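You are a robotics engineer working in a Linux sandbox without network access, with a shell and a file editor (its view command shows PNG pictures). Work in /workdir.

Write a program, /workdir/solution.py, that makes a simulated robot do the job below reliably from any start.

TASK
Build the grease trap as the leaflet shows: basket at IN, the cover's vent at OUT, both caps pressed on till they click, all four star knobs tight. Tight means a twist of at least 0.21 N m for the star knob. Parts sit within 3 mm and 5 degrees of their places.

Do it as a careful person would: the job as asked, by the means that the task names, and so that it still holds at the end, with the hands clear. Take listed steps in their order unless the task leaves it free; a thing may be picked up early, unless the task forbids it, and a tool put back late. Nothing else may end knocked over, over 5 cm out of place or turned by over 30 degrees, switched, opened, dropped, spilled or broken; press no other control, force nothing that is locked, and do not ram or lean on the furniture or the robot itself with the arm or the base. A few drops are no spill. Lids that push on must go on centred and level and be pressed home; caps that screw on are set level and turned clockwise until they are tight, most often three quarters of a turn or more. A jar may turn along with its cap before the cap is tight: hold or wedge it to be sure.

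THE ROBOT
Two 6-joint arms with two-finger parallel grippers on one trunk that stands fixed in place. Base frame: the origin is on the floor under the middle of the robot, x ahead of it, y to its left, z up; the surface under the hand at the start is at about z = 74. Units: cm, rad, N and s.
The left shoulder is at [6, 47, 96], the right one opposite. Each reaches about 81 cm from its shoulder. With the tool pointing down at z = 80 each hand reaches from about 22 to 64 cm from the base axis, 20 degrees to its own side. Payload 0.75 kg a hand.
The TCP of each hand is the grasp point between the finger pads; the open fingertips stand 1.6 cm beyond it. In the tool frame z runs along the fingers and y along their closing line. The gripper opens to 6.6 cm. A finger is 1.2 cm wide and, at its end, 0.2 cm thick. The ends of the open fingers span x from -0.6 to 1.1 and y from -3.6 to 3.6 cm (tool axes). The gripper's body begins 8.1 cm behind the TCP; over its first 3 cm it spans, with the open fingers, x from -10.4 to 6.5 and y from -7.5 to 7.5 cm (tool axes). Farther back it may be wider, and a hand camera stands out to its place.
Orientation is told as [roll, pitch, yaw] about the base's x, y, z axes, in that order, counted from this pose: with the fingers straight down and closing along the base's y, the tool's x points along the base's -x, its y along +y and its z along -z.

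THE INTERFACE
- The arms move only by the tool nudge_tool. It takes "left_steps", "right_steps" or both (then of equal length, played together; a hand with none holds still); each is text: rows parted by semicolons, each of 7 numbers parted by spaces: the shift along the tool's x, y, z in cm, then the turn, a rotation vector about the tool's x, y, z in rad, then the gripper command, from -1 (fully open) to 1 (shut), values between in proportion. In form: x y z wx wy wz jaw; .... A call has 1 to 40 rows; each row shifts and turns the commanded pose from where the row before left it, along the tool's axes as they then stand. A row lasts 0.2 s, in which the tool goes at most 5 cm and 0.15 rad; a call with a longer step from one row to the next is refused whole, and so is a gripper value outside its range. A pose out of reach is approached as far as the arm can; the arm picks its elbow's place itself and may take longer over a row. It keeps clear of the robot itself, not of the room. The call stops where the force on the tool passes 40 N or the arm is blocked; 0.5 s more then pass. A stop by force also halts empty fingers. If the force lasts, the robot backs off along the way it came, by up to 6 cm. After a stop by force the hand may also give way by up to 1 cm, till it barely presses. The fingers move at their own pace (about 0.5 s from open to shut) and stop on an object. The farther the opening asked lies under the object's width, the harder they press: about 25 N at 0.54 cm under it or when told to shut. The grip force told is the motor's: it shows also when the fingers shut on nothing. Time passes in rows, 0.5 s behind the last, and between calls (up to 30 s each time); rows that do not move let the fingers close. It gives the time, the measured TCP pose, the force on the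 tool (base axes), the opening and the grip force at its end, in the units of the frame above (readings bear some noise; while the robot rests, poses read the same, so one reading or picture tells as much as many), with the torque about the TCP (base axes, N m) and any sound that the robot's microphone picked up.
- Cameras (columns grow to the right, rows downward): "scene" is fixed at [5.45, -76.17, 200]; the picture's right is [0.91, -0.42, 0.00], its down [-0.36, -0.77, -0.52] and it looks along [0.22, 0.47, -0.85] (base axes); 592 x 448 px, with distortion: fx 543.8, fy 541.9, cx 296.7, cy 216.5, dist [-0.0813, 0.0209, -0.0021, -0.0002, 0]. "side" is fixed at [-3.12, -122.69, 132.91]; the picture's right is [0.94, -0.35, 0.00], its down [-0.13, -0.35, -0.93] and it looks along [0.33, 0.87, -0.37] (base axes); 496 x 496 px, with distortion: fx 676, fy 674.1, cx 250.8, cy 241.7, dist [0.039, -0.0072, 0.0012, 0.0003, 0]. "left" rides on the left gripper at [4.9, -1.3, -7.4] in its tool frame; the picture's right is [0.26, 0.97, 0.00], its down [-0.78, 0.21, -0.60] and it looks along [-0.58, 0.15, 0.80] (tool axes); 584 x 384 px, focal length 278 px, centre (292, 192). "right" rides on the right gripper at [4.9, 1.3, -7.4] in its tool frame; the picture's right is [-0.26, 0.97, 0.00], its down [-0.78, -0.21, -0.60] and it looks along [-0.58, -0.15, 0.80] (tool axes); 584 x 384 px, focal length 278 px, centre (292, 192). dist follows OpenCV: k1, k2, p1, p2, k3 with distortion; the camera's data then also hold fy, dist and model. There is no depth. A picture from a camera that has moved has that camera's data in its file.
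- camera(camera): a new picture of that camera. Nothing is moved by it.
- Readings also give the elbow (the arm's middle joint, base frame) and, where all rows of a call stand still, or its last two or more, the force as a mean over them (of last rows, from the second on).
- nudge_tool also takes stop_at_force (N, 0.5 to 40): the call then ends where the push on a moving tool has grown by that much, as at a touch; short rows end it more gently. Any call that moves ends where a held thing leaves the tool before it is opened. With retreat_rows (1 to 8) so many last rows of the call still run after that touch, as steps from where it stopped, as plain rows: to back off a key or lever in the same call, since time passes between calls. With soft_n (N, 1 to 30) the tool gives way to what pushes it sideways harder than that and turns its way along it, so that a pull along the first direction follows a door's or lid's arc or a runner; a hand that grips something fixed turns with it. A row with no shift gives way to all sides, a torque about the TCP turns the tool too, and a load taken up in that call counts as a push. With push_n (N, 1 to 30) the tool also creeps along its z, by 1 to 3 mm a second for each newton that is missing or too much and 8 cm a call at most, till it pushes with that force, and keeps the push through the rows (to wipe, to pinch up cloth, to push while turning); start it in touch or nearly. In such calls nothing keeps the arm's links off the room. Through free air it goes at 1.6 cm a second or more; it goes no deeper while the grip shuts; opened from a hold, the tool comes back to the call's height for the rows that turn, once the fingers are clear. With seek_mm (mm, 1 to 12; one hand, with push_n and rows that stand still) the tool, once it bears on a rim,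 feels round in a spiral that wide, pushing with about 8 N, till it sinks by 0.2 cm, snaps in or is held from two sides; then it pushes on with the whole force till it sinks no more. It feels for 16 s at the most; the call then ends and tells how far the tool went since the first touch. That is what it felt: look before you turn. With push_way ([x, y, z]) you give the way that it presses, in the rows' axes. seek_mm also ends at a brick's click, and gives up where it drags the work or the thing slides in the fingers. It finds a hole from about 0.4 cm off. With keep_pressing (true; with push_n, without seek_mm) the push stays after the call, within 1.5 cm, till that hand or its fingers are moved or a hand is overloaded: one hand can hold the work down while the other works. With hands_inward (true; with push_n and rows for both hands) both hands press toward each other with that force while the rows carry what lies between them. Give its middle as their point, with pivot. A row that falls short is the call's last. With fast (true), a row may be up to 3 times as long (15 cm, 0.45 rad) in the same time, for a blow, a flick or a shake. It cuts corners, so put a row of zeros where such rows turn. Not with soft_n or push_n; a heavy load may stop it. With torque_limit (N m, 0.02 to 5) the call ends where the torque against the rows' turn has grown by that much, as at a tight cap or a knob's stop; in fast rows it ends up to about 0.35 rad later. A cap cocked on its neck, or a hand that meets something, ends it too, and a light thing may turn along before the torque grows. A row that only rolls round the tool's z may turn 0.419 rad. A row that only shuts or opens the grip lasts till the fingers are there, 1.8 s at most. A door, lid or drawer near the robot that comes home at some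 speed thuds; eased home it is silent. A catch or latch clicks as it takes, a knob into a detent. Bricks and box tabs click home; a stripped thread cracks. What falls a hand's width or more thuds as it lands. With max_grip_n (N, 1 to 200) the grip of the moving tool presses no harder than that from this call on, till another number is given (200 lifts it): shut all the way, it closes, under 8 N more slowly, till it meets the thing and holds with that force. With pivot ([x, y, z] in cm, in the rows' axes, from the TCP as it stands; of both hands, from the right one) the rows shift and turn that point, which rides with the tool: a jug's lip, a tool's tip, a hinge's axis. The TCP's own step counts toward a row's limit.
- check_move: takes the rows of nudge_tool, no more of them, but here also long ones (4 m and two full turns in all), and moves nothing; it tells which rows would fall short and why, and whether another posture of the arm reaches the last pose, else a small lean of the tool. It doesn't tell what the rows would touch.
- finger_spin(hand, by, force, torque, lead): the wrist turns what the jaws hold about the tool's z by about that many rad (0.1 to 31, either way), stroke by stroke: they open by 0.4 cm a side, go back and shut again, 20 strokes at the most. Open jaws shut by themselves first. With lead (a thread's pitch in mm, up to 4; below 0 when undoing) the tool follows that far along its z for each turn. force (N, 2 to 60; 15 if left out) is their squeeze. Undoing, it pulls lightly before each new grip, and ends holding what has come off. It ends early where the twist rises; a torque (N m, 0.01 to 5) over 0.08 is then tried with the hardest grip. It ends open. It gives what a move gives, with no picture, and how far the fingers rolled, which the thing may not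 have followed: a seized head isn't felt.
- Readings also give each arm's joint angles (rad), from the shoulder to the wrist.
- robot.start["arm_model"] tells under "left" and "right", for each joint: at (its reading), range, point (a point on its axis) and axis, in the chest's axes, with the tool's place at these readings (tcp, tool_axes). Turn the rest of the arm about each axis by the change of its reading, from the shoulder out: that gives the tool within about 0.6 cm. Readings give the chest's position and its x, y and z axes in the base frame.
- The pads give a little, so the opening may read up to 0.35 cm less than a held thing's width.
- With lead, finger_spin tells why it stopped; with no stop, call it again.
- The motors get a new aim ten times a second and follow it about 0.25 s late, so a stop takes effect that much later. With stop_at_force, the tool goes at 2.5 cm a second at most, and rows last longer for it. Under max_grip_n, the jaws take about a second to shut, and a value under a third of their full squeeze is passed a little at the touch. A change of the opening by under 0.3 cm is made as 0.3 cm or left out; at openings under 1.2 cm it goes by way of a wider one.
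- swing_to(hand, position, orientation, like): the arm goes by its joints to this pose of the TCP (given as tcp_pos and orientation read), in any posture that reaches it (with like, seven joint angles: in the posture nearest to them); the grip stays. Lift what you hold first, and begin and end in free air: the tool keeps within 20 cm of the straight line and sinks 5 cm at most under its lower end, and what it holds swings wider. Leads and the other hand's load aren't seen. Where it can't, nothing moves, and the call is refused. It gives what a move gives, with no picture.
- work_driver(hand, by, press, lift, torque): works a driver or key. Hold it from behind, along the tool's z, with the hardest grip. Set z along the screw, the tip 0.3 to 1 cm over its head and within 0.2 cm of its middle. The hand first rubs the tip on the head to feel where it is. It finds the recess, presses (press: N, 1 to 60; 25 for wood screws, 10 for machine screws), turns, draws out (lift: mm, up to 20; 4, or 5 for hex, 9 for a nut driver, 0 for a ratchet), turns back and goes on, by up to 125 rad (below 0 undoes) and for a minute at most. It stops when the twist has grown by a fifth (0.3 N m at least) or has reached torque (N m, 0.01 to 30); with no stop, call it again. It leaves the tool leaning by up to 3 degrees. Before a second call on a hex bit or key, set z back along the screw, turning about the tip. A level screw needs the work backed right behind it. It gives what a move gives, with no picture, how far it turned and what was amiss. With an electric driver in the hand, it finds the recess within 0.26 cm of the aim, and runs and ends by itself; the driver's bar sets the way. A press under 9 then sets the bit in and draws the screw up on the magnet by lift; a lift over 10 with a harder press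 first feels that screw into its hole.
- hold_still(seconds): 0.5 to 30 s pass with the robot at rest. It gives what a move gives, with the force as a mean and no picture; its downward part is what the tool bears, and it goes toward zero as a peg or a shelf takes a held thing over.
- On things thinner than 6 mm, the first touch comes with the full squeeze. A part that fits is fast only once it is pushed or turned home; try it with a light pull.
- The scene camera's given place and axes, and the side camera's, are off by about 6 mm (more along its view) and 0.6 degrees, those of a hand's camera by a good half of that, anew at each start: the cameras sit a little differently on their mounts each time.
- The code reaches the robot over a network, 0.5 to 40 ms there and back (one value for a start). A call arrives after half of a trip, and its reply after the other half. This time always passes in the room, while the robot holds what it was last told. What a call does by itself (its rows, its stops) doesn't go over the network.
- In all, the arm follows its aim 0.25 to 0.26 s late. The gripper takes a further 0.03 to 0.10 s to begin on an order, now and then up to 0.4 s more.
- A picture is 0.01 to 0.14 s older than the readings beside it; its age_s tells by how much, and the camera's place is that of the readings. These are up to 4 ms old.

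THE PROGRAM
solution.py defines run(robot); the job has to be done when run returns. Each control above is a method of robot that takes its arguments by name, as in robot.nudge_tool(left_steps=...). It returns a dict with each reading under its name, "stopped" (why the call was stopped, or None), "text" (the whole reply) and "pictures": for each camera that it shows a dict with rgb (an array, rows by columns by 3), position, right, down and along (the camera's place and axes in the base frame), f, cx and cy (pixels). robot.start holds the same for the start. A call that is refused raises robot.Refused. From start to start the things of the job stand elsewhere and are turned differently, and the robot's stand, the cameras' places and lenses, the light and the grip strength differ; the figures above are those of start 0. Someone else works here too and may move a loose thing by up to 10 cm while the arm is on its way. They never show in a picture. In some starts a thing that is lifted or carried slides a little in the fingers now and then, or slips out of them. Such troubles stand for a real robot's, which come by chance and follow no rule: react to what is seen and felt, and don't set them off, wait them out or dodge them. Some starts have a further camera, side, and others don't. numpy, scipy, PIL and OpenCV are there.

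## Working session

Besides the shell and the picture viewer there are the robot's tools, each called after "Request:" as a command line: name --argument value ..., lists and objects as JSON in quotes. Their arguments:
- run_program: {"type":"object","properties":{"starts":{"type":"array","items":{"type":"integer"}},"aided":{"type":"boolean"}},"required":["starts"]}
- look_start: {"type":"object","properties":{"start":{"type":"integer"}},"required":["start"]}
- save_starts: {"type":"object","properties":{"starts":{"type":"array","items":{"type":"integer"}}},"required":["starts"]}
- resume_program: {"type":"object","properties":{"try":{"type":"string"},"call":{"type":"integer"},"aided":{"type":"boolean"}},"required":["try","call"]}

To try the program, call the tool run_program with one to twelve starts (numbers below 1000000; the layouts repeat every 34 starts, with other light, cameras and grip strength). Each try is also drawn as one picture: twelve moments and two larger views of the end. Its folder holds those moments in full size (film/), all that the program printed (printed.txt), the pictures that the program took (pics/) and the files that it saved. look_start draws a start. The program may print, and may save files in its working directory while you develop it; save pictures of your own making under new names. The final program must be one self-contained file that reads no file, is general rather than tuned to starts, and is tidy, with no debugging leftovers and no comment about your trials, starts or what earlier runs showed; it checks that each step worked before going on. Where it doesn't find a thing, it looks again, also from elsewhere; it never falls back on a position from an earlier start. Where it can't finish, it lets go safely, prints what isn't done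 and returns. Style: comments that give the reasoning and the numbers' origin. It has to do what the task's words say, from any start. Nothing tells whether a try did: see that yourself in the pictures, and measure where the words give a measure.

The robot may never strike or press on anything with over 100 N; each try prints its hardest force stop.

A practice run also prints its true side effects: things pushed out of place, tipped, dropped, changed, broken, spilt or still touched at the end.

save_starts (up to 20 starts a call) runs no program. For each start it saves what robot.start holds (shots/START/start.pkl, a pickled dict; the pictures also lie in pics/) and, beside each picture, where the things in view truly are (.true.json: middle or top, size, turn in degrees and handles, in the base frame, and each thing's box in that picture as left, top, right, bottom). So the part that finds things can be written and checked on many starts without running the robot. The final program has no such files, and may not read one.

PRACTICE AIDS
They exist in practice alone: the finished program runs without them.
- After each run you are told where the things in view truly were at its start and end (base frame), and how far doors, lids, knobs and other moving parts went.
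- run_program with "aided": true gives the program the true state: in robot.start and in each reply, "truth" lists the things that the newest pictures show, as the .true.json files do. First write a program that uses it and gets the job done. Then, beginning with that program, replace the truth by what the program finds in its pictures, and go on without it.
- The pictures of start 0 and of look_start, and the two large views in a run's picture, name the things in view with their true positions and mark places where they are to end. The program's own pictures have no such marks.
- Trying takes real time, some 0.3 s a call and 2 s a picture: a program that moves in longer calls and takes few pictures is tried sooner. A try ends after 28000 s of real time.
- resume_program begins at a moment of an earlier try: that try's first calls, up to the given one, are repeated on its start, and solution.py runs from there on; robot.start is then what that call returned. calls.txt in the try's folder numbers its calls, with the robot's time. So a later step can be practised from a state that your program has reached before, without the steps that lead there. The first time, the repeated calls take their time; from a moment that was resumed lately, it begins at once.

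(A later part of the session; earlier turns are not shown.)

```bash
cd /workdir; cat dev/m4_vision.py dev/m7_find.py
```

```text
from m2_shape import *
# ======================================================================================
# Seeing: a shape's pose is found by laying its edges on the edges of a picture.
# ======================================================================================


class View:
    """One picture, free of distortion, with the pose of its camera (x right, y down, z along)."""

    def __init__(self, picture, pose=None):
        rgb = np.ascontiguousarray(picture["rgb"])
        self.f = np.array([picture["f"], picture.get("fy", picture["f"])])
        self.centre = np.array([picture["cx"], picture["cy"]]) - 0.5      # pixel i spans i to i + 1
        if "dist" in picture:
            K = np.array([[self.f[0], 0, self.centre[0]], [0, self.f[1], self.centre[1]], [0, 0, 1]])
            rgb = cv2.undistort(rgb, K, np.array(picture["dist"], float))
        self.rgb = rgb.astype(np.float32)
        self.size = np.array(rgb.shape[1::-1])
        told = frame(np.c_[picture["right"], picture["down"], picture["along"]], picture["position"])
        self.pose = frame(rot(rotvec(told)), told[:3, 3]) if pose is None else pose
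        self.free = np.ones(rgb.shape[:2], bool)        # False where the fingers are
        self.arm = self.colours = None
        self.cast = np.zeros(3)                         # what camera and light add to the logs of red, green and blue
        # Colour gradients at twice the resolution, as a share of the brightness around them, so that
        # edges count alike in light and shade.
        fine = cv2.GaussianBlur(cv2.resize(self.rgb, None, fx=2, fy=2, interpolation=cv2.INTER_CUBIC), (0, 0), 1.2)
        gx, gy = (cv2.Sobel(fine, cv2.CV_32F, *d, ksize=1) for d in ((1, 0), (0, 1)))
        mean = np.full((1, 3), 1 / 3, np.float32)
        self.tensor = cv2.merge([cv2.transform(g, mean) for g in (gx * gx, gx * gy, gy * gy)])
        self.light = cv2.GaussianBlur(cv2.transform(self.rgb, mean), (0, 0), 3) + 40

    def project(self, points):
        local = apply(inv(self.pose), points)
        return local[..., :2] / np.maximum(local[..., 2:], 0.5) * self.f + self.centre

    def rays(self, pixels):
        pixels = np.asarray(pixels, float)
        local = np.concatenate([(pixels - self.centre) / self.f, np.ones(pixels.shape[:-1] + (1,))], -1)
        return local @ self.pose[:3, :3].T

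    def on_plane(self, pixels, z):
        rays = self.rays(pixels)
        return self.pose[:3, 3] + rays * (z - self.pose[2, 3]) / np.minimum(rays[..., 2:], -1e-3)

    def shows(self, pixels, rim=3):
        inside = ((pixels >= rim) & (pixels < self.size - 1 - rim)).all(-1)
        index = np.clip(np.rint(pixels), 0, self.size - 1).astype(int)
        return inside & self.free[index[..., 1], index[..., 0]]

    def silhouette(self, bodies):
        """The pixels that convex bodies cover, each given by its corners."""
        mask = np.zeros(self.free.shape, np.uint8)
        for corners in bodies:
            if ((corners - self.pose[:3, 3]) @ self.pose[:3, 2]).max() > 0.5:
                cv2.fillConvexPoly(mask, cv2.convexHull(np.rint(self.project(corners)).astype(np.int32)), 1)
        return mask

    def blank(self, bodies, rim):
        self.free &= cv2.dilate(self.silhouette(bodies), np.ones((2 * rim + 1, 2 * rim + 1), np.uint8)) == 0

    def blank_balls(self, balls):
        depth = (balls[:, :3] - self.pose[:3, 3]) @ self.pose[:3, 2]
        free = self.free.astype(np.uint8)
        for ball, pixel, z in zip(balls, self.project(balls[:, :3]), depth):
            if z > ball[3] + 1:
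                cv2.circle(free, np.rint(pixel).astype(int).tolist(), int(self.f[0] * ball[3] / z) + 2, 0, -1)
        self.free = free > 0

    def hidden(self, points, things, grow=0.0):
        """Which points lie behind one of the things, given as (shape, pose)."""
        eye = self.pose[:3, 3]
        rays = points - eye
        length = np.linalg.norm(rays, axis=1)
        hidden = np.zeros(len(points), bool)
        for shape, T in things:
            to = apply(T, shape.middle) - eye
            along = np.clip(rays @ to / length, 0, length)
            near = np.flatnonzero(~hidden & (to @ to - 2 * along * (rays @ to) / length + along ** 2
                                             < (shape.radius + abs(grow)) ** 2))
            if len(near):
                back = inv(T)
                met = shape.entry(apply(back, eye), apply(back, points[near]), grow)
                hidden[near] = met < 1 - max(grow, 0) * 3 / length[near]
        return hidden

    def visible_edges(self, shape, T, others=()):
        """Indices into shape.edges of the samples that the picture should show."""
        points, tangents = shape.edges(apply(inv(T), self.pose[:3, 3]))
        points, tangents = apply(T, points), tangents @ T[:3, :3].T
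        rays = points - self.pose[:3, 3]
        index = np.flatnonzero(self.shows(self.project(points)) & (rays @ self.pose[:3, 2] > 2)
                               & (np.abs((unit(rays) * tangents).sum(1)) < 0.97))
        index = index[~self.hidden(points[index], [(shape, T)], -0.012)]
        index = index[~self.hidden(points[index], others, 0.05)]
        return index, points[index], tangents[index]

    def normals(self, points, tangents):
        """Pixels of edge samples, their normals there, and the move along these for a cm in space."""
        pixels = self.project(points)
        along = unit(self.project(points + 0.01 * tangents) - pixels)
        normals = np.c_[along[:, 1], -along[:, 0]]
        depth = (points - self.pose[:3, 3]) @ self.pose[:3, 2]
        local = np.c_[normals * self.f, -(normals * (pixels - self.centre)).sum(1)] / depth[:, None]
        return pixels, normals, local @ self.pose[:3, :3].T

    def peaks(self, pixels, normals, reach):
        """Edges of the picture that cross the normals: strength (0 to 1) and offset, per half pixel."""
        offsets = np.arange(-2 * reach - 1, 2 * reach + 2) / 2
        at = (pixels[:, None] + offsets[:, None] * normals[:, None]).astype(np.float32)
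        side = np.c_[-normals[:, 1], normals[:, 0]].astype(np.float32)[:, None]
        tensor = sum(cv2.remap(self.tensor, 2 * (at + s * side) + 0.5, None, cv2.INTER_LINEAR)
                     for s in (-1.2, 0, 1.2)) / 3
        nx, ny = normals.T.astype(np.float32)
        across = (tensor * np.c_[nx * nx, 2 * nx * ny, ny * ny][:, None]).sum(2)
        lengthwise = tensor[..., 0] + tensor[..., 2] - across
        slope = np.sqrt(np.maximum(across, 0))
        before, here, after = slope[:, :-2], slope[:, 1:-1], slope[:, 2:]
        # A true edge runs the way the model's does; 4 % of the brightness per pixel counts as half sure.
        light = cv2.remap(self.light, at, None, cv2.INTER_LINEAR, borderMode=cv2.BORDER_REPLICATE)
        clear = np.sqrt(np.maximum(across - 4 * lengthwise, 0)) / light
        clear = (clear * self.shows(at, 1))[:, 1:-1]
        strength = clear ** 2 / (clear ** 2 + 0.04 ** 2) * ((here >= before) & (here > after))
        between = np.clip(0.25 * (before - after) / np.minimum(before - 2 * here + after, -1e-6), -0.25, 0.25)
        return strength, offsets[1:-1] + between


def edge_samples(shape, T, views, others, most):
    """The visible edge samples in each view, and how far a step of the pose moves them across, in pixels."""
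    samples = []
    for view in views:
        _, points, tangents = view.visible_edges(shape, T, others)
        if len(points) > most:
            keep = np.linspace(0, len(points) - 1, most).astype(int)
            points, tangents = points[keep], tangents[keep]
        if len(points):
            pixels, normals, slopes = view.normals(points, tangents)
            samples.append((view, pixels, normals, np.c_[slopes, np.cross(points - T[:3, 3], slopes)]))
    return samples


def search(shape, T, cov, views, others, starts, keep):
    """The best few poses within the spread cov about T.

    For steps this small every edge sample just slides along its normal, so the picture is read once, along
    these normals, and many starting poses climb at the same time on ever less blurred copies of it."""
    samples = edge_samples(shape, T, views, others, 350)
    if not samples:
        return []
    J = np.vstack([s[3] for s in samples]).astype(np.float32)
    reach = int(np.clip(2.7 * np.percentile(np.sqrt(((J @ cov) * J).sum(1)), 85) + 3, 5, 60))
    strength = np.vstack([view.peaks(pixels, normals, reach)[0] for view, pixels, normals, _ in samples])
    offsets = (np.arange(strength.shape[1], dtype=np.float32) - 2 * reach) / 2
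    rows = np.arange(len(J)) * strength.shape[1]
    JJ = (J[:, :, None] * J[:, None]).reshape(-1, 36)
    prior = np.linalg.inv(cov)
    steps = np.random.default_rng(0).standard_normal((starts, 6)) @ np.linalg.cholesky(cov).T
    steps[0] = 0
    for blur in np.geomspace(max(reach / 7, 1.3), 0.9, 4):
        kernel = np.exp(-0.5 * (np.arange(-int(6 * blur), int(6 * blur) + 1) / (2 * blur)) ** 2)[None]
        mass, pull = (cv2.filter2D(a, -1, kernel, borderType=cv2.BORDER_CONSTANT).ravel()
                      for a in (strength, strength * offsets))
        for _ in range(5):
            slide = steps.astype(np.float32) @ J.T
            at = rows + np.clip(np.rint(2 * slide + 2 * reach), 0, 4 * reach).astype(int)
            near = np.maximum(mass[at], 0) * (np.abs(slide) < reach)
            weight = near / (near + 0.3) / (near + 0.3) / (6 * blur ** 2)
            A = (weight * near @ JJ).reshape(-1, 6, 6) + prior
            steps = np.linalg.solve(A, (weight * pull[at] @ J)[..., None])[..., 0]
    score = np.minimum(near, 1).sum(1) - 2 * ((steps @ prior) * steps).sum(1)
    best = []
    for k in np.argsort(-score):
        if all(np.percentile(np.abs(slide[k] - slide[j]), 85) > 2 for j in best):
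            best.append(k)
            if len(best) == keep:
                break
    return [moved(T, steps[k]) for k in best]


def refine(shape, T, mean, cov, views, others):
    """Pull the shape's edges onto the nearest ones in the pictures, to a fraction of a pixel."""
    prior = np.linalg.inv(cov)
    for blurs in ((2.0, 1.6, 1.3, 1.0), (1.2, 0.9, 0.7, 0.7, 0.7)):
        samples = edge_samples(shape, T, views, others, 700)
        if not samples:
            return None
        J = np.vstack([s[3] for s in samples])
        strength, offsets = (np.vstack(a) for a in zip(*(v.peaks(p, n, 5) for v, p, n, _ in samples)))
        step, home = np.zeros(6), step_to(T, mean)
        for blur in blurs:
            near = strength * np.exp(-0.5 * ((offsets - (J @ step)[:, None]) / blur) ** 2)
            mass = near.sum(1)
            # Samples of one edge err together, so each counts as if it were off by 1.2 pixels.
            weight = 1 / (mass + 0.2) / 1.2 ** 2
            info = (J * (weight * mass)[:, None]).T @ J
            step = np.linalg.solve(info + prior, J.T @ (weight * (near * offsets).sum(1)) + prior @ home)
        T = moved(T, step)
    off = step_to(mean, T)
    share = np.minimum(mass, 1).mean()
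    return SimpleNamespace(pose=T, info=info, cov=np.linalg.inv(info + prior), share=share, count=len(J),
                           score=len(J) * (share - 0.25) - off @ prior @ off)


def fit(shape, T, cov, views, others=(), starts=48, keep=3):
    """The pose of a shape that is expected at T with the spread cov. `share` of its edges were found."""
    return best_of(refine(shape, rough, T, cov, views, others)
                   for rough in search(shape, T, cov, views, others, starts, keep))


def best_of(fits):
    return max(filter(None, fits), key=lambda found: found.score, default=None)
from m6_calib import *
# ======================================================================================
# Finding: a part's colour tells where it is, its outline how it lies, its edges the exact pose.
# ======================================================================================
LYING = TABLE + 0.4                             # loose things lie on the table, or 0.8 cm higher on a board


def rest_poses(shape, turns):
    """The ways in which a shape with this many like sides can lie on the plane z = 0."""
    grid = shape.middle + shape.half * np.random.default_rng(0).uniform(-1, 1, (20000, 3))
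    weight = grid[shape.depth(grid) > 0].mean(0)
    planes = ConvexHull(shape.corners).equations
    heights = -(planes[:, :3] @ weight + planes[:, 3])
    downs, poses = [], []
    for k in np.argsort(heights):
        down = planes[k, :3]
        # It stays on a face if its centre of weight is over that face, or all but.
        if ((planes[:, :3] @ (weight + heights[k] * down) + planes[:, 3]).max() < 0.02
                and all(down @ rot(Z * n * 2 * np.pi / turns) @ d < 0.97 for d in downs for n in range(turns))):
            downs.append(down)
            axis = unit(np.cross(down, -Z)) if abs(down[2]) < 0.9999 else X
            poses.append(frame(rot(axis * np.arccos(np.clip(-down[2], -1, 1))), -planes[k, 3] * Z))
    return poses


class Kind:
    """What a sort of thing looks like. It is the same after 1 / turns of a turn about its z."""

    def __init__(self, name, colour, turns, tumbles=True, painted=None):
        self.name, self.colour, self.turns, self.shape = name, colour, turns, SHAPES[name]
        self.rests = rest_poses(self.shape, turns) if tumbles else [np.eye(4)]
        self.bodies = [solid.corners for solid in self.shape.solids]
        self.painted = painted or self.bodies
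        self.filled = False                     # whether other parts hide much of its colour
        # For keeping clear of other things: points 1.2 cm apart on its edges, and 2.5 cm apart in between.
        grids = np.vstack([list(product(*(np.linspace(a, b, int((b - a) / 2.5) + 2) for a, b in zip(c.min(0), c.max(0)))))
                           for c in self.bodies])
        points = np.vstack([self.shape.points, grids[self.shape.depth(grids) > -0.01]])
        self.balls = np.pad(points[np.unique(np.floor(points / 1.2), axis=0, return_index=True)[1]], ((0, 0), (0, 1)))


def rack_slot(k):
    return shift(RACK_SLOTS[k], 7.5, 0.8)


RACK_STAND = shift(-8.0, -9.0, 2.0)
PLATES = ("weir plate", "weir plate", "scum plate", "scum plate")       # as they come in the rack
SHAPES["full rack"] = joined([(SHAPES["rack"], np.eye(4)),
                              *((SHAPES[name], rack_slot(k)) for k, name in enumerate(PLATES))], 0.7)
KINDS = {kind.name: kind for kind in (
    Kind("tank", "blue", 1, False, [solid.corners for solid in (box(-13, 13, -8, 8, 0, RIM),
                                                                 box(-13, 13, -9.9, 9.9, RIM - 0.4, RIM))]),
    Kind("closed tank", "blue", 1, False), Kind("cover", "blue", 1, False),
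    Kind("full rack", "yellow", 1, False, [solid.corners for solid in SHAPES["full rack"].solids[-6:]]),
    Kind("rack", "plywood", 1, False), Kind("board", "plywood", 2, False),
    Kind("basket", "orange", 2), Kind("weir plate", "pale", 2), Kind("scum plate", "yellow", 2),
    Kind("inlet pipe", "grey", 2), Kind("outlet tee", "dark", 1), Kind("star knob", "dark", 6),
    Kind("rodding cap", "red", 12), Kind("vent cap", "green", 12))}


def in_work_area(points):
    """The hands reach no farther; the leaflet and the box of cloths with their like colours lie beyond."""
    return (points[..., 0] > 20) & (points[..., 0] < 77) & (np.abs(points[..., 1]) < 72)


def colours(view):
    """Masks by colour ratios, which neither shade nor exposure changes. The limits lie midway between the
    kit's colours; the greys are told from the table's wood as this picture shows it."""
    r, g, b = (np.log(cv2.GaussianBlur(view.rgb, (0, 0), 0.8) + 10) - view.cast).transpose(2, 0, 1)
    red, blue, warm, value = r - g, b - g, r - b, view.rgb.mean(2)
    masks = {"blue": binary_fill_holes(warm < -0.15),           # tank and cover bear white labels
             "green": (red < -0.2) & (blue < -0.2), "red": (red > 0.5) & (blue > -0.35 * red),
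             "orange": (red > 0.33) & (blue < -0.3 * red) & (blue > -1.9 * red),
             "yellow": (red > 0) & (blue < -0.5) & (blue < -2.3 * red)}
    spots = view.on_plane(np.indices(value.shape)[::-1].transpose(1, 2, 0), TABLE)
    wood = view.free & in_work_area(spots) & (warm > 0.15) & (warm < 0.65) & (red > 0) & (value > 60)
    tone, light = (np.percentile(warm[wood], 40), np.percentile(value[wood], 60)) if wood.any() else (0.25, 180)
    wood &= (warm > 0.62 * tone) & (value > 0.6 * light)
    wood = cv2.morphologyEx(wood.astype(np.uint8), cv2.MORPH_OPEN, np.ones((5, 5), np.uint8))
    table = np.zeros_like(wood)                 # the floor beyond it is grey as well
    if wood.any():
        cv2.fillConvexPoly(table, cv2.convexHull(cv2.findNonZero(wood)), 1)
        masks["plywood"] = (wood > 0) & (cv2.blur(blue, (5, 5)) < np.percentile(blue[wood > 0], 75) - 0.07)
    masks["table"] = table > 0
    plain = (warm > -0.2) & (red > -0.2) & (red < 0.3)
    masks["grey"] = plain & ((warm < 0.45 * tone) | (warm < 0.9 * tone) & (value < 0.58 * light))
    masks["dark"], masks["pale"] = masks["grey"] & (value < 0.8 * light), masks["grey"] & (value > 0.6 * light)
    return masks


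class Outlines:
    """Where a picture has a kind's colour, and where it would if the thing lay there, on a floor this high."""

    def __init__(self, view, kind, others, floor=LYING):
        self.view, self.kind, self.floor = view, kind, floor
        if view.colours is None:
            view.colours = colours(view)
        bodies = [apply(T, solid.corners) for shape, T in others for solid in shape.solids]
        above = [body for body in bodies if body[:, 2].max() > floor + 0.7]
        under = view.silhouette([body for body in bodies if abs(body[:, 2].max() - floor) < 0.7]) > 0
        self.known = view.free & (cv2.dilate(view.silhouette(above), np.ones((5, 5), np.uint8)) == 0)
        if floor > LYING:
            self.known &= under
        elif kind.colour in ("dark", "grey", "pale"):
            self.known &= under | view.colours["table"]
        elif kind.colour == "plywood":          # the other board looks the same
            self.known &= ~under
        self.mask = self.known & view.colours.get(kind.colour, False)
        if kind.filled:
            gaudy = self.known & np.any([view.colours[name] for name in ("blue", "orange", "yellow", "red")], 0)
            gaudy = cv2.morphologyEx(gaudy.astype(np.uint8), cv2.MORPH_OPEN, np.ones((3, 3), np.uint8))
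            gaudy = cv2.morphologyEx(gaudy, cv2.MORPH_CLOSE, np.ones((21, 21), np.uint8))
            for contour in cv2.findContours(gaudy, cv2.RETR_EXTERNAL, cv2.CHAIN_APPROX_SIMPLE)[0]:
                cv2.fillConvexPoly(gaudy, cv2.convexHull(contour), 1)
            self.mask = self.known & (gaudy > 0)

    def match(self, T):
        """The share of the outline at T that can be seen, and how well this and the colour cover each other."""
        outline = self.view.silhouette([apply(T, corners) for corners in self.kind.painted])
        rim = 2 * int(0.2 * np.sqrt(outline.sum())) + 1
        around = cv2.dilate(outline, np.ones((rim, rim), np.uint8)) > 0
        seen = self.known & (outline > 0)
        return seen.sum() / max(outline.sum(), 1), (seen & self.mask).sum() / max((seen | around & self.mask).sum(), 1)

    def guesses(self, near=None):
        """For each patch of colour, the poses at rest whose outlines match it best."""
        view, kind = self.view, self.kind
        corners = np.vstack(kind.painted)
        middle, radius = (corners.min(0) + corners.max(0)) / 2, norm(np.ptp(corners, axis=0)) / 2
        floor = TABLE if kind.name.endswith(("tank", "rack", "board")) else self.floor
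        rests = [(n, turn(Z * yaw) @ rest) for n, rest in enumerate(kind.rests)
                 for yaw in np.arange(0, 2 * np.pi / (kind.turns if abs(rest[2, 2]) > 0.99 else 1) - 0.01, np.pi / 12)]
        joined = cv2.dilate(self.mask.astype(np.uint8), np.ones((31, 31) if kind.colour == "plywood" else (3, 3)))
        count, labels, stats, centres = cv2.connectedComponentsWithStats(joined)
        for k in 1 + np.argsort(-stats[1:, cv2.CC_STAT_AREA]):
            spot = view.on_plane(centres[k], floor + apply(kind.rests[0], middle)[2])
            size = radius * view.f[0] / ((spot - view.pose[:3, 3]) @ view.pose[:3, 2])
            blob = self.mask & (labels == k)
            if (not in_work_area(spot) or not 0.25 * size ** 2 < blob.sum() < 9 * size ** 2 or size < 5
                    or near is not None and norm(spot[:2] - near[:2]) > radius + 2):
                continue
            # Patch and outlines are drawn at a scale that makes the thing 40 pixels across.
            scale = 20 / size
            warp = np.c_[scale * np.eye(2), 48 - scale * centres[k]]
            patch, known = (cv2.warpAffine(cv2.GaussianBlur(a.astype(np.float32), (0, 0), 0.4 / scale), warp, (97, 97))
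                            for a in (blob, self.known))
            scored = []
            for n, rest in rests:
                height = floor + apply(rest, middle)[2]
                at = view.on_plane(centres[k], height) - rest[:3, :3] @ middle
                outline = np.zeros((61, 61), np.uint8)
                for body in kind.painted:
                    pixels = (view.project(body @ rest[:3, :3].T + at) - centres[k]) * scale + 30
                    cv2.fillConvexPoly(outline, cv2.convexHull(np.rint(16 * pixels).astype(np.int32)), 1, shift=4)
                both, seen = (cv2.matchTemplate(a, outline.astype(np.float32), cv2.TM_CCORR) for a in (patch, known))
                overlaps = both / (seen + patch.sum() - both + 0.1 * (outline.sum() - seen))
                for _ in range(4 if blob.sum() > 1.15 * outline.sum() / scale ** 2 else 1):     # two things as one patch
                    _, overlap, _, best = cv2.minMaxLoc(overlaps)
                    cv2.circle(overlaps, best, 4, 0, -1)
                    at = view.on_plane(centres[k] + (np.array(best) - 18) / scale, height) - rest[:3, :3] @ middle
                    scored.append((overlap, n, frame(rest[:3, :3], at)))
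            scored.sort(key=lambda entry: -entry[0])
            room = [10] if len(kind.rests) == 1 else [2] * len(kind.rests)
            for overlap, n, T in scored:
                if room[n] and overlap > max(0.3, 0.78 * scored[0][0]):
                    room[n] -= 1
                    yield T


def find(kind, views, others, near=None, hint=None, floor=LYING):
    """The best fit of a thing of this kind, none of the others, that the first view shows; or None.
    `near` limits the search to that place, and `hint` is a pose to try besides those at rest."""
    view, best = views[0], None
    outlines = Outlines(view, kind, others, floor)
    cov = spread(0.3 + 0.05 * kind.shape.radius, 0.4, 7 if len(kind.rests) > 1 else 1, 7)
    if view.arm is None:
        cov = cov + spread(0.8, 0.5, 0.7, 0)
    elif not view.arm.calibrated:
        cov = cov + spread(2, 2, 4, 0)
    guesses = [*([] if hint is None else [hint]), *outlines.guesses(near)]
    if near is not None and kind.shape.radius < 3:          # a small part may lean on a board's edge
        guesses += [shift(0.2 * Z) @ turn(28 * DEG * rot(k * np.pi / 4 * Z) @ X, about=apply(T, kind.shape.middle)) @ T
                    for T in guesses[:4] for k in range(8)]
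    for T in guesses:
        found = fit(kind.shape, T, cov, views, others, keep=2)
        if found and found.count > 25:
            seen, overlap = outlines.match(found.pose)
            # A small round part looks much the same from all sides; it is more likely to stand than to lie.
            found.merit = found.share * overlap ** 0.5 * min(seen / 0.6, 1) * (1 if tilt_of(found.pose) < 0.5 else 0.87)
            if found.share > 0.35 and seen > 0.35 and overlap > 0.35 and (best is None or found.merit > best.merit):
                best = found
    return best
```

```bash
cd /workdir; cat dev/m8_world.py
```

```text
from m7_find import *
# ======================================================================================
# The world: where everything is, how to look at it, and how to get there without touching anything.
# ======================================================================================
PARKED = np.array([-0.9, -0.35, 2.0, 0, 1.3, 0])        # beside the table, out of the other arm's way
ABOUT_FACE = turn(np.pi * Z)
FARTHEST = 80.0                                         # the leaflet and the box of cloths stand beyond this x
OWN_STAND = (19.5, 84.8)                                # its front (x) and top (z), and 1.5 cm that the robot keeps off it


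class Thing:
    def __init__(self, name, pose):
        self.name, self.kind, self.shape, self.pose = name, copy(KINDS[name]), SHAPES[name], pose
        self.seat = None                        # its pose in the tank's frame, while it lies in or on that
        self.misses = []                        # grasps that have failed on it
        self.built_in = self.clicked = False

    @property
    def middle(self):
        return apply(self.pose, self.shape.middle)


class World:
    def __init__(self, robot):
        self.robot = robot
        self.arms = self.left, self.right = Arm(robot, "left"), Arm(robot, "right")
        self.things, self.pieces, self.tank, self.scene = [], [], None, None
        self.table = self.stations = self.station_costs = None
        self.floor = TABLE + 18                 # till all has been seen, stay well above the tank's height

    def other(self, arm):
        return self.right if arm is self.left else self.left

    def named(self, *names):
        return [thing for thing in self.things if thing.name in names]

    def others(self, *without):
        """Shapes and poses of the things, but for these."""
        for arm in self.arms:
            if arm.held:
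                arm.held.pose = arm.tool @ arm.hold
        return [(thing.shape, thing.pose) for thing in self.things if thing not in without]

    def set_tank(self, pose):
        self.tank.pose = pose
        for thing in self.things:
            if thing.seat is not None:
                thing.pose = pose @ thing.seat

    def set_pose(self, thing, pose):
        if thing is self.tank:                  # its ends look alike, but nobody has turned it right round
            return self.set_tank(pose if pose[:3, 0] @ thing.pose[:3, 0] > 0 else pose @ ABOUT_FACE)
        if thing.kind.turns == 12 and tilt_of(pose) > 0.1:          # a round thing: let its x lie level
            pose = pose @ turn(Z * np.arctan2(-pose[2, 0], pose[2, 1]))
        seat = inv(self.tank.pose) @ pose
        x, y, z = np.abs(apply(seat, thing.shape.middle))
        thing.pose, thing.seat = pose, seat if x < 13.8 and y < (9.9 if z > RIM else 8) else None

    def absorb(self, part):
        """A finished part counts as a piece of the tank; its bright edges help to see where that stands."""
        self.things.remove(part)
        self.pieces.append(part)
        if part.name == "cover":                # only the pipes' plates stay in sight
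            self.things[0] = self.tank = Thing("closed tank", self.tank.pose)
            self.pieces = [piece for piece in self.pieces if piece.name in FITTINGS]
        bare, self.tank.kind.filled = SHAPES[self.tank.name], True
        self.tank.shape = self.tank.kind.shape = joined(
            [(bare, np.eye(4)), *((piece.shape, piece.seat) for piece in self.pieces)], bare.pitch)

    # ---- keeping clear ----

    def gaps(self, balls, things):
        """How far each ball stays from the table, the robot's stand and these things, told up to 3 cm."""
        points, radii = balls[..., :3].reshape(-1, 3), balls[..., 3].ravel()
        gaps = np.minimum(np.minimum(points[:, 2] - self.floor, (points[:, ::2] - OWN_STAND).max(1)) - radii, 3.0)
        for shape, T in things:
            local = apply(inv(T), points)
            near = np.flatnonzero((np.abs(local - shape.middle) - shape.half).max(1) - radii < gaps)
            gaps[near] = np.minimum(gaps[near], -shape.depth(local[near]) - radii[near])
        return gaps.reshape(balls.shape[:-1])

    def room(self, arm, path):
        """The least gap at each posture. The other arm is given 2 cm more than the things."""
        balls, partner = arm.balls(path), self.other(arm)
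        gaps = self.gaps(balls, self.others(arm.held)).min(1)
        return np.minimum(gaps, between(balls, partner.balls([partner.q])[0]) - 2)

    def ways(self, arm, goal):
        """Ways by the joints to this posture that rise ever higher at either end: first straight up, then a little
        to the roomiest side."""
        def rise(q, aside=np.zeros(3)):
            postures = [q]
            for height in (4, 8, 13, 19):
                T = shift(aside + height * Z) @ chain(arm.side, q)[0]
                inward = unit((arm.shoulder - T[:3, 3]) * [1, 1, 0])
                poses = np.array([shift(cm * inward) @ T for cm in range(25)])
                postures.append(arm.joints(poses[np.argmax(arm.margin(poses) > 0)]))
            return postures

        def filled(corners):
            levers = np.array([55, 55, 45, 20, 20, 8])              # cm that the hand moves per rad
            return np.vstack([corners[0], *(np.linspace(a, b, int(np.abs((b - a) * levers).max() / 1.5) + 2)[1:]
                                            for a, b in zip(corners, corners[1:]))])

        def roomiest(q):
            rises = [rise(q), *(rise(q, 2.5 * rot(k * np.pi / 4 * Z) @ X) for k in range(8))]
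            return max(rises, key=lambda corners: np.log(np.clip(self.room(arm, filled(corners)), 0.01, 2.2)).mean())

        for lifted in (rise, roomiest):
            ups, downs = lifted(arm.q), lifted(goal)
            for up, down in sorted(product(range(5), repeat=2), key=sum):
                yield filled(ups[:up + 1] + downs[down::-1])

    def route(self, arm, goal):
        """The first of these ways that is free, else the least tight one that touches nothing; or None."""
        best = (-1.0, None)
        for path in self.ways(arm, goal):
            balls = arm.balls(path)
            way = np.r_[0, np.cumsum(np.linalg.norm(np.diff(balls[..., :3], axis=0), axis=2).max(1))]
            gaps = self.room(arm, path)
            # The arm cuts corners by about 1 cm, so ask for 2.2; the ends may be tighter, and open up from there.
            needs = np.minimum(2.2, np.minimum(min(gaps[0], 0.7 * gaps[0]) + 0.08 * way,
                                               min(gaps[-1], 0.7 * gaps[-1]) + 0.08 * (way[-1] - way)))
            out = balls[..., 0].max(1)
            spare = min((gaps - needs).min(), max(FARTHEST, out[0] + 1, out[-1] + 1) - out.max())
            if spare > -0.05:
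                return path[1:]
            if spare > best[0] and gaps[1:-1].min() > min(0.2, gaps[0], gaps[-1]):
                best = spare, path[1:]
        return best[1]

    def go(self, arm, goal):
        """Take the arm to a posture or a pose of its tool."""
        goal = arm.joints(goal) if goal.ndim == 2 else goal
        path = self.route(arm, goal)
        if path is None and np.abs(self.other(arm).q - PARKED).max() > 0.2 and not self.other(arm).held:
            self.go(self.other(arm), PARKED)
            path = self.route(arm, goal)
        if path is None:
            raise Setback(f"no free way for the {arm.name} arm")
        if not arm.follow(path, pace=3.0 if arm.held else 4.0):
            raise Setback(f"the {arm.name} arm was stopped: {arm.reply['stopped']}")
        if norm((arm.tool - chain(arm.side, goal)[0])[:3, 3]) > 2.5:
            raise Setback(f"the {arm.name} arm has not got where it was sent")

    # ---- looking ----

    def picture(self, arm):
        view, partner = arm.picture(), self.other(arm)
        balls = partner.balls([partner.q])[0]
        view.blank_balls(balls[balls[:, 3] > 0] + [0, 0, 0, 0.15])
        return view

    def viewpoints(self, arm, spot, distance, cost, target, keep_off):
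        """Free postures for looking at a spot: the nearest first, and of these the one with the least
        cost(ways of looking, postures)."""
        for extra in (0, 6, 12):
            poses = arm.viewpoints(spot, distance + extra)
            eyes, postures = (poses @ arm.mount)[:, :3, 3], arm.joints(poses)
            costs = cost(unit(spot - eyes), postures) + 0.25 * (np.abs(postures - arm.q) * [1, 1, 1, 1, 1, 0.4]).max(1)
            costs += np.maximum(np.abs(postures[:, 3]) - 1.2, 0)        # a forearm that is rolled far sticks out
            for shape, T in self.others(target, self.other(arm).held):
                costs += 2 * (shape.entry(apply(inv(T), spot), apply(inv(T), eyes)) < 1)
            for posture in postures[np.argsort(costs)[:150]]:
                balls = arm.balls([posture])
                if (self.room(arm, [posture])[0] > 2.0 and balls[..., 0].max() < FARTHEST - 4
                        and (keep_off is None or between(balls, keep_off)[0] > 4.5)):
                    yield posture

    def look(self, arm, spot, distance, cost, target=None, keep_off=None):
        """Take a picture from the best viewpoint that the arm gets to."""
        arm.jaw, failed = OPEN, []
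        for posture in self.viewpoints(arm, spot, distance, cost, target, keep_off):
            if all(np.abs(posture - q).max() > 0.5 for q in failed):
                try:
                    self.go(arm, posture)
                    return self.picture(arm)
                except Setback:
                    failed.append(posture)
            if len(failed) > 2:
                break
        raise Setback(f"the {arm.name} hand has no place to look from")

    def look_down(self, arm, spot, distance, target=None, unlike=None):
        """Look from above, or from 30 degrees aside of an earlier view, which tells the distance."""
        def cost(ways, _):
            lean = np.arccos(-ways[:, 2])
            if unlike is None:
                return lean
            return 0.6 * lean + 2 * np.maximum(0.55 - np.arccos(np.clip(ways @ unit(spot - unlike.pose[:3, 3]), -1, 1)), 0)
        return self.look(arm, spot, distance, cost, target)

    def sweep(self, arms, around, distance=40):
        """Pictures of the table by these arms, beginning with the parts of it that lie nearest to a point."""
        spots = [(arm, np.array([x, -arm.side * y, TABLE + 1])) for arm in arms
                 for x in (38, 60) for y in (3, 26, 50)]
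        for arm, spot in sorted(spots, key=lambda entry: norm(entry[1] - around)):
            try:
                self.make_way(arm, spot)
                yield self.look_down(arm, spot, distance)
            except Setback as setback:
                print(f"a look is left out: {setback}")

    def make_way(self, arm, spot):
        """Park the other arm if it is about this spot."""
        partner = self.other(arm)
        if not partner.held and norm((partner.tool[:3, 3] - spot)[:2]) < 42:
            self.go(partner, PARKED)

    # ---- the first look round ----

    def spot_tank(self):
        """A first, rough pose of the tank."""
        self.scene = View(self.robot.camera(camera="scene")["pictures"]["scene"])
        for view in concat([self.scene], self.sweep(self.arms, np.array([48, 0, TABLE + 7]))):
            found = find(KINDS["tank"], [view], [])
            if found and found.share > 0.4:
                return found.pose
        raise Setback("the tank is nowhere to be seen")

    def calibrate(self, rough):
        """Let both arms look at the tank out of six postures that differ as much as they can. Returns its pose,
        and whether the pictures agree on that."""
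        shape, calibration, mark, votes = SHAPES["tank"], Calibration(self.arms), None, 0
        for arm in self.arms:
            used, seen = [], 0

            def cost(ways, postures):
                apart = [np.linalg.norm((postures - q) * [2, 2, 2, 1, 1.5, 0.7], axis=1) for q in used]
                return np.arccos(-ways[:, 2]) - (np.min(apart, 0) if used else 0) + (np.abs(postures[:, 5]) > 2.2)

            self.go(self.other(arm), PARKED)
            while seen < 6:
                if len(used) > 14:
                    raise Setback(f"the {arm.name} camera does not make out the tank")
                if mark is None:
                    mark, votes = calibration.add_mark(shape, level(rough, STAND), spread(2.5, 0.15, 0.1, 4)), 0
                view = self.look(arm, apply(mark.pose, 7 * Z), 37, cost)
                used.append(arm.q)
                found = calibration.look_for(mark, view)
                if found and found.share > 0.33:
                    # A fit may be a rib off. And only ribs and cradle tell IN from OUT, so all pictures vote on that.
                    same, other = (best_of(fit(shape, found.pose @ shift(k * RIBS * X) @ way, spread(0.6, 0.6, 1.5, 1),
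                                               [view]) for k in (0, -1, 1)) for way in (np.eye(4), ABOUT_FACE))
                    votes += same.score - other.score
                    other.pose = other.pose @ ABOUT_FACE
                    calibration.add(mark, view, best_of([same, other]))
                    seen += 1
                elif found := find(KINDS["tank"], [view], []):      # it has been moved
                    mark, rough, seen = None, found.pose, min(seen, 3)
            arm.calibrated = True
        return mark.pose if votes > 0 else mark.pose @ ABOUT_FACE, calibration.is_sound()

    def survey(self, arm, names, distance=40):
        """Look over this arm's side of the table till one thing has been found for each name."""
        views, names = [], list(names)
        for view in self.sweep([arm], np.array([45, -40 * arm.side, TABLE]), distance):
            views.append(view)
            if len(views) < 4:
                continue
            for name in list(names):
                pose = self.pick_out(arm, KINDS[name], views)
                if pose is not None:
                    self.add(name, pose)
                    names.remove(name)
            if not names:
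                break
        return names

    def pick_out(self, arm, kind, views):
        """The pose of a further thing of this kind on which the views agree, or None."""
        others, large = self.others(), kind.shape.radius > 15

        def agreed(pose):
            # From afar the views are a few mm at odds, which costs edges; the colour tells true from false.
            found = fit(kind.shape, pose, spread(1.3, 0.4, 1, 2) if large else spread(0.5, 0.5, 6, 5), views, others)
            if found and found.share > 0.26:
                seen, overlaps = np.array([Outlines(view, kind, others).match(found.pose) for view in views]).T
                overlap = seen @ overlaps / (seen.sum() + 0.01)
                found.backers, found.merit = (np.minimum(seen, overlaps) > 0.35).sum(), found.share * overlap ** 2
                return found if found.merit > 0.07 else None

        singles = [find(kind, [view], others) for view in views + [self.scene] * int(large)]
        for found in sorted(filter(None, (agreed(single.pose) for single in singles if single)), key=lambda f: -f.merit):
            if found.backers < 2:                                   # a small thing fits many a dark edge
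                views.append(self.look_down(arm, apply(found.pose, kind.shape.middle), 36))
                found = agreed(found.pose)
            if found and found.backers > 1:
                return found.pose

    def look_round(self):
        """Find the whole kit. Each half comes on a board of its own; what is not there is sought on both sides
        again, from nearer and from farther."""
        for arm in self.arms:
            arm.follow(np.linspace(arm.q, PARKED, 12)[1:], pace=4.5)
        pose = self.spot_tank()
        for _ in range(3):
            pose, sound = self.calibrate(pose)
            if sound:
                break
        else:
            raise Setback("the pictures of the tank do not agree")
        self.tank = Thing("tank", pose)
        self.things = [self.tank]
        missing = self.survey(self.right, ["full rack", "basket", "outlet tee"])
        missing = self.survey(self.left, ["cover", "board", "rodding cap", "vent cap", *["star knob"] * 4, *missing])
        for distance, arm in product((34, 46, 38), self.arms):
            missing = missing and self.survey(arm, missing, distance)
        if set(missing) - {"board"}:
            raise Setback(f"not found: {', '.join(missing)}")
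        self.floor = TABLE
        self.outline_table()

    def outline_table(self):
        """The table is sure to be under all that lies on it; the boards keep 4 cm from its edge."""
        points = [apply(thing.pose, thing.shape.solids[0].corners * 1.2) for thing in self.named("rack", "board")]
        self.table = ConvexHull(np.vstack([*points, *(thing.middle for thing in self.things)])[:, :2]).equations

    def add(self, name, pose):
        if name != "full rack":
            self.things.append(Thing(name, level(pose) if name == "board" else pose))
            return
        rack = level(pose)
        new = [Thing("inlet pipe", rack @ RACK_STAND), *(Thing(n, rack @ rack_slot(k)) for k, n in enumerate(PLATES))]
        self.things += [Thing("rack", rack), *new]


def between(balls, fixed):
    """For each set of balls, its least gap to the fixed ones. The fingers' many small balls are thinned out."""
    balls, fixed = (b[..., (b.reshape(-1, *b.shape[-2:])[0, :, 3] > 1) | (np.arange(b.shape[-2]) % 5 == 0), :]
                    for b in (balls, fixed))
    apart = np.linalg.norm(balls[..., None, :3] - fixed[:, :3], axis=-1) - balls[..., None, 3] - fixed[:, 3]
    return apart.min((-1, -2))


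def level(T, z=TABLE):
    """The nearest pose that stands on the table."""
    return flat(T[0, 3], T[1, 3], z, yaw_of(T))
```

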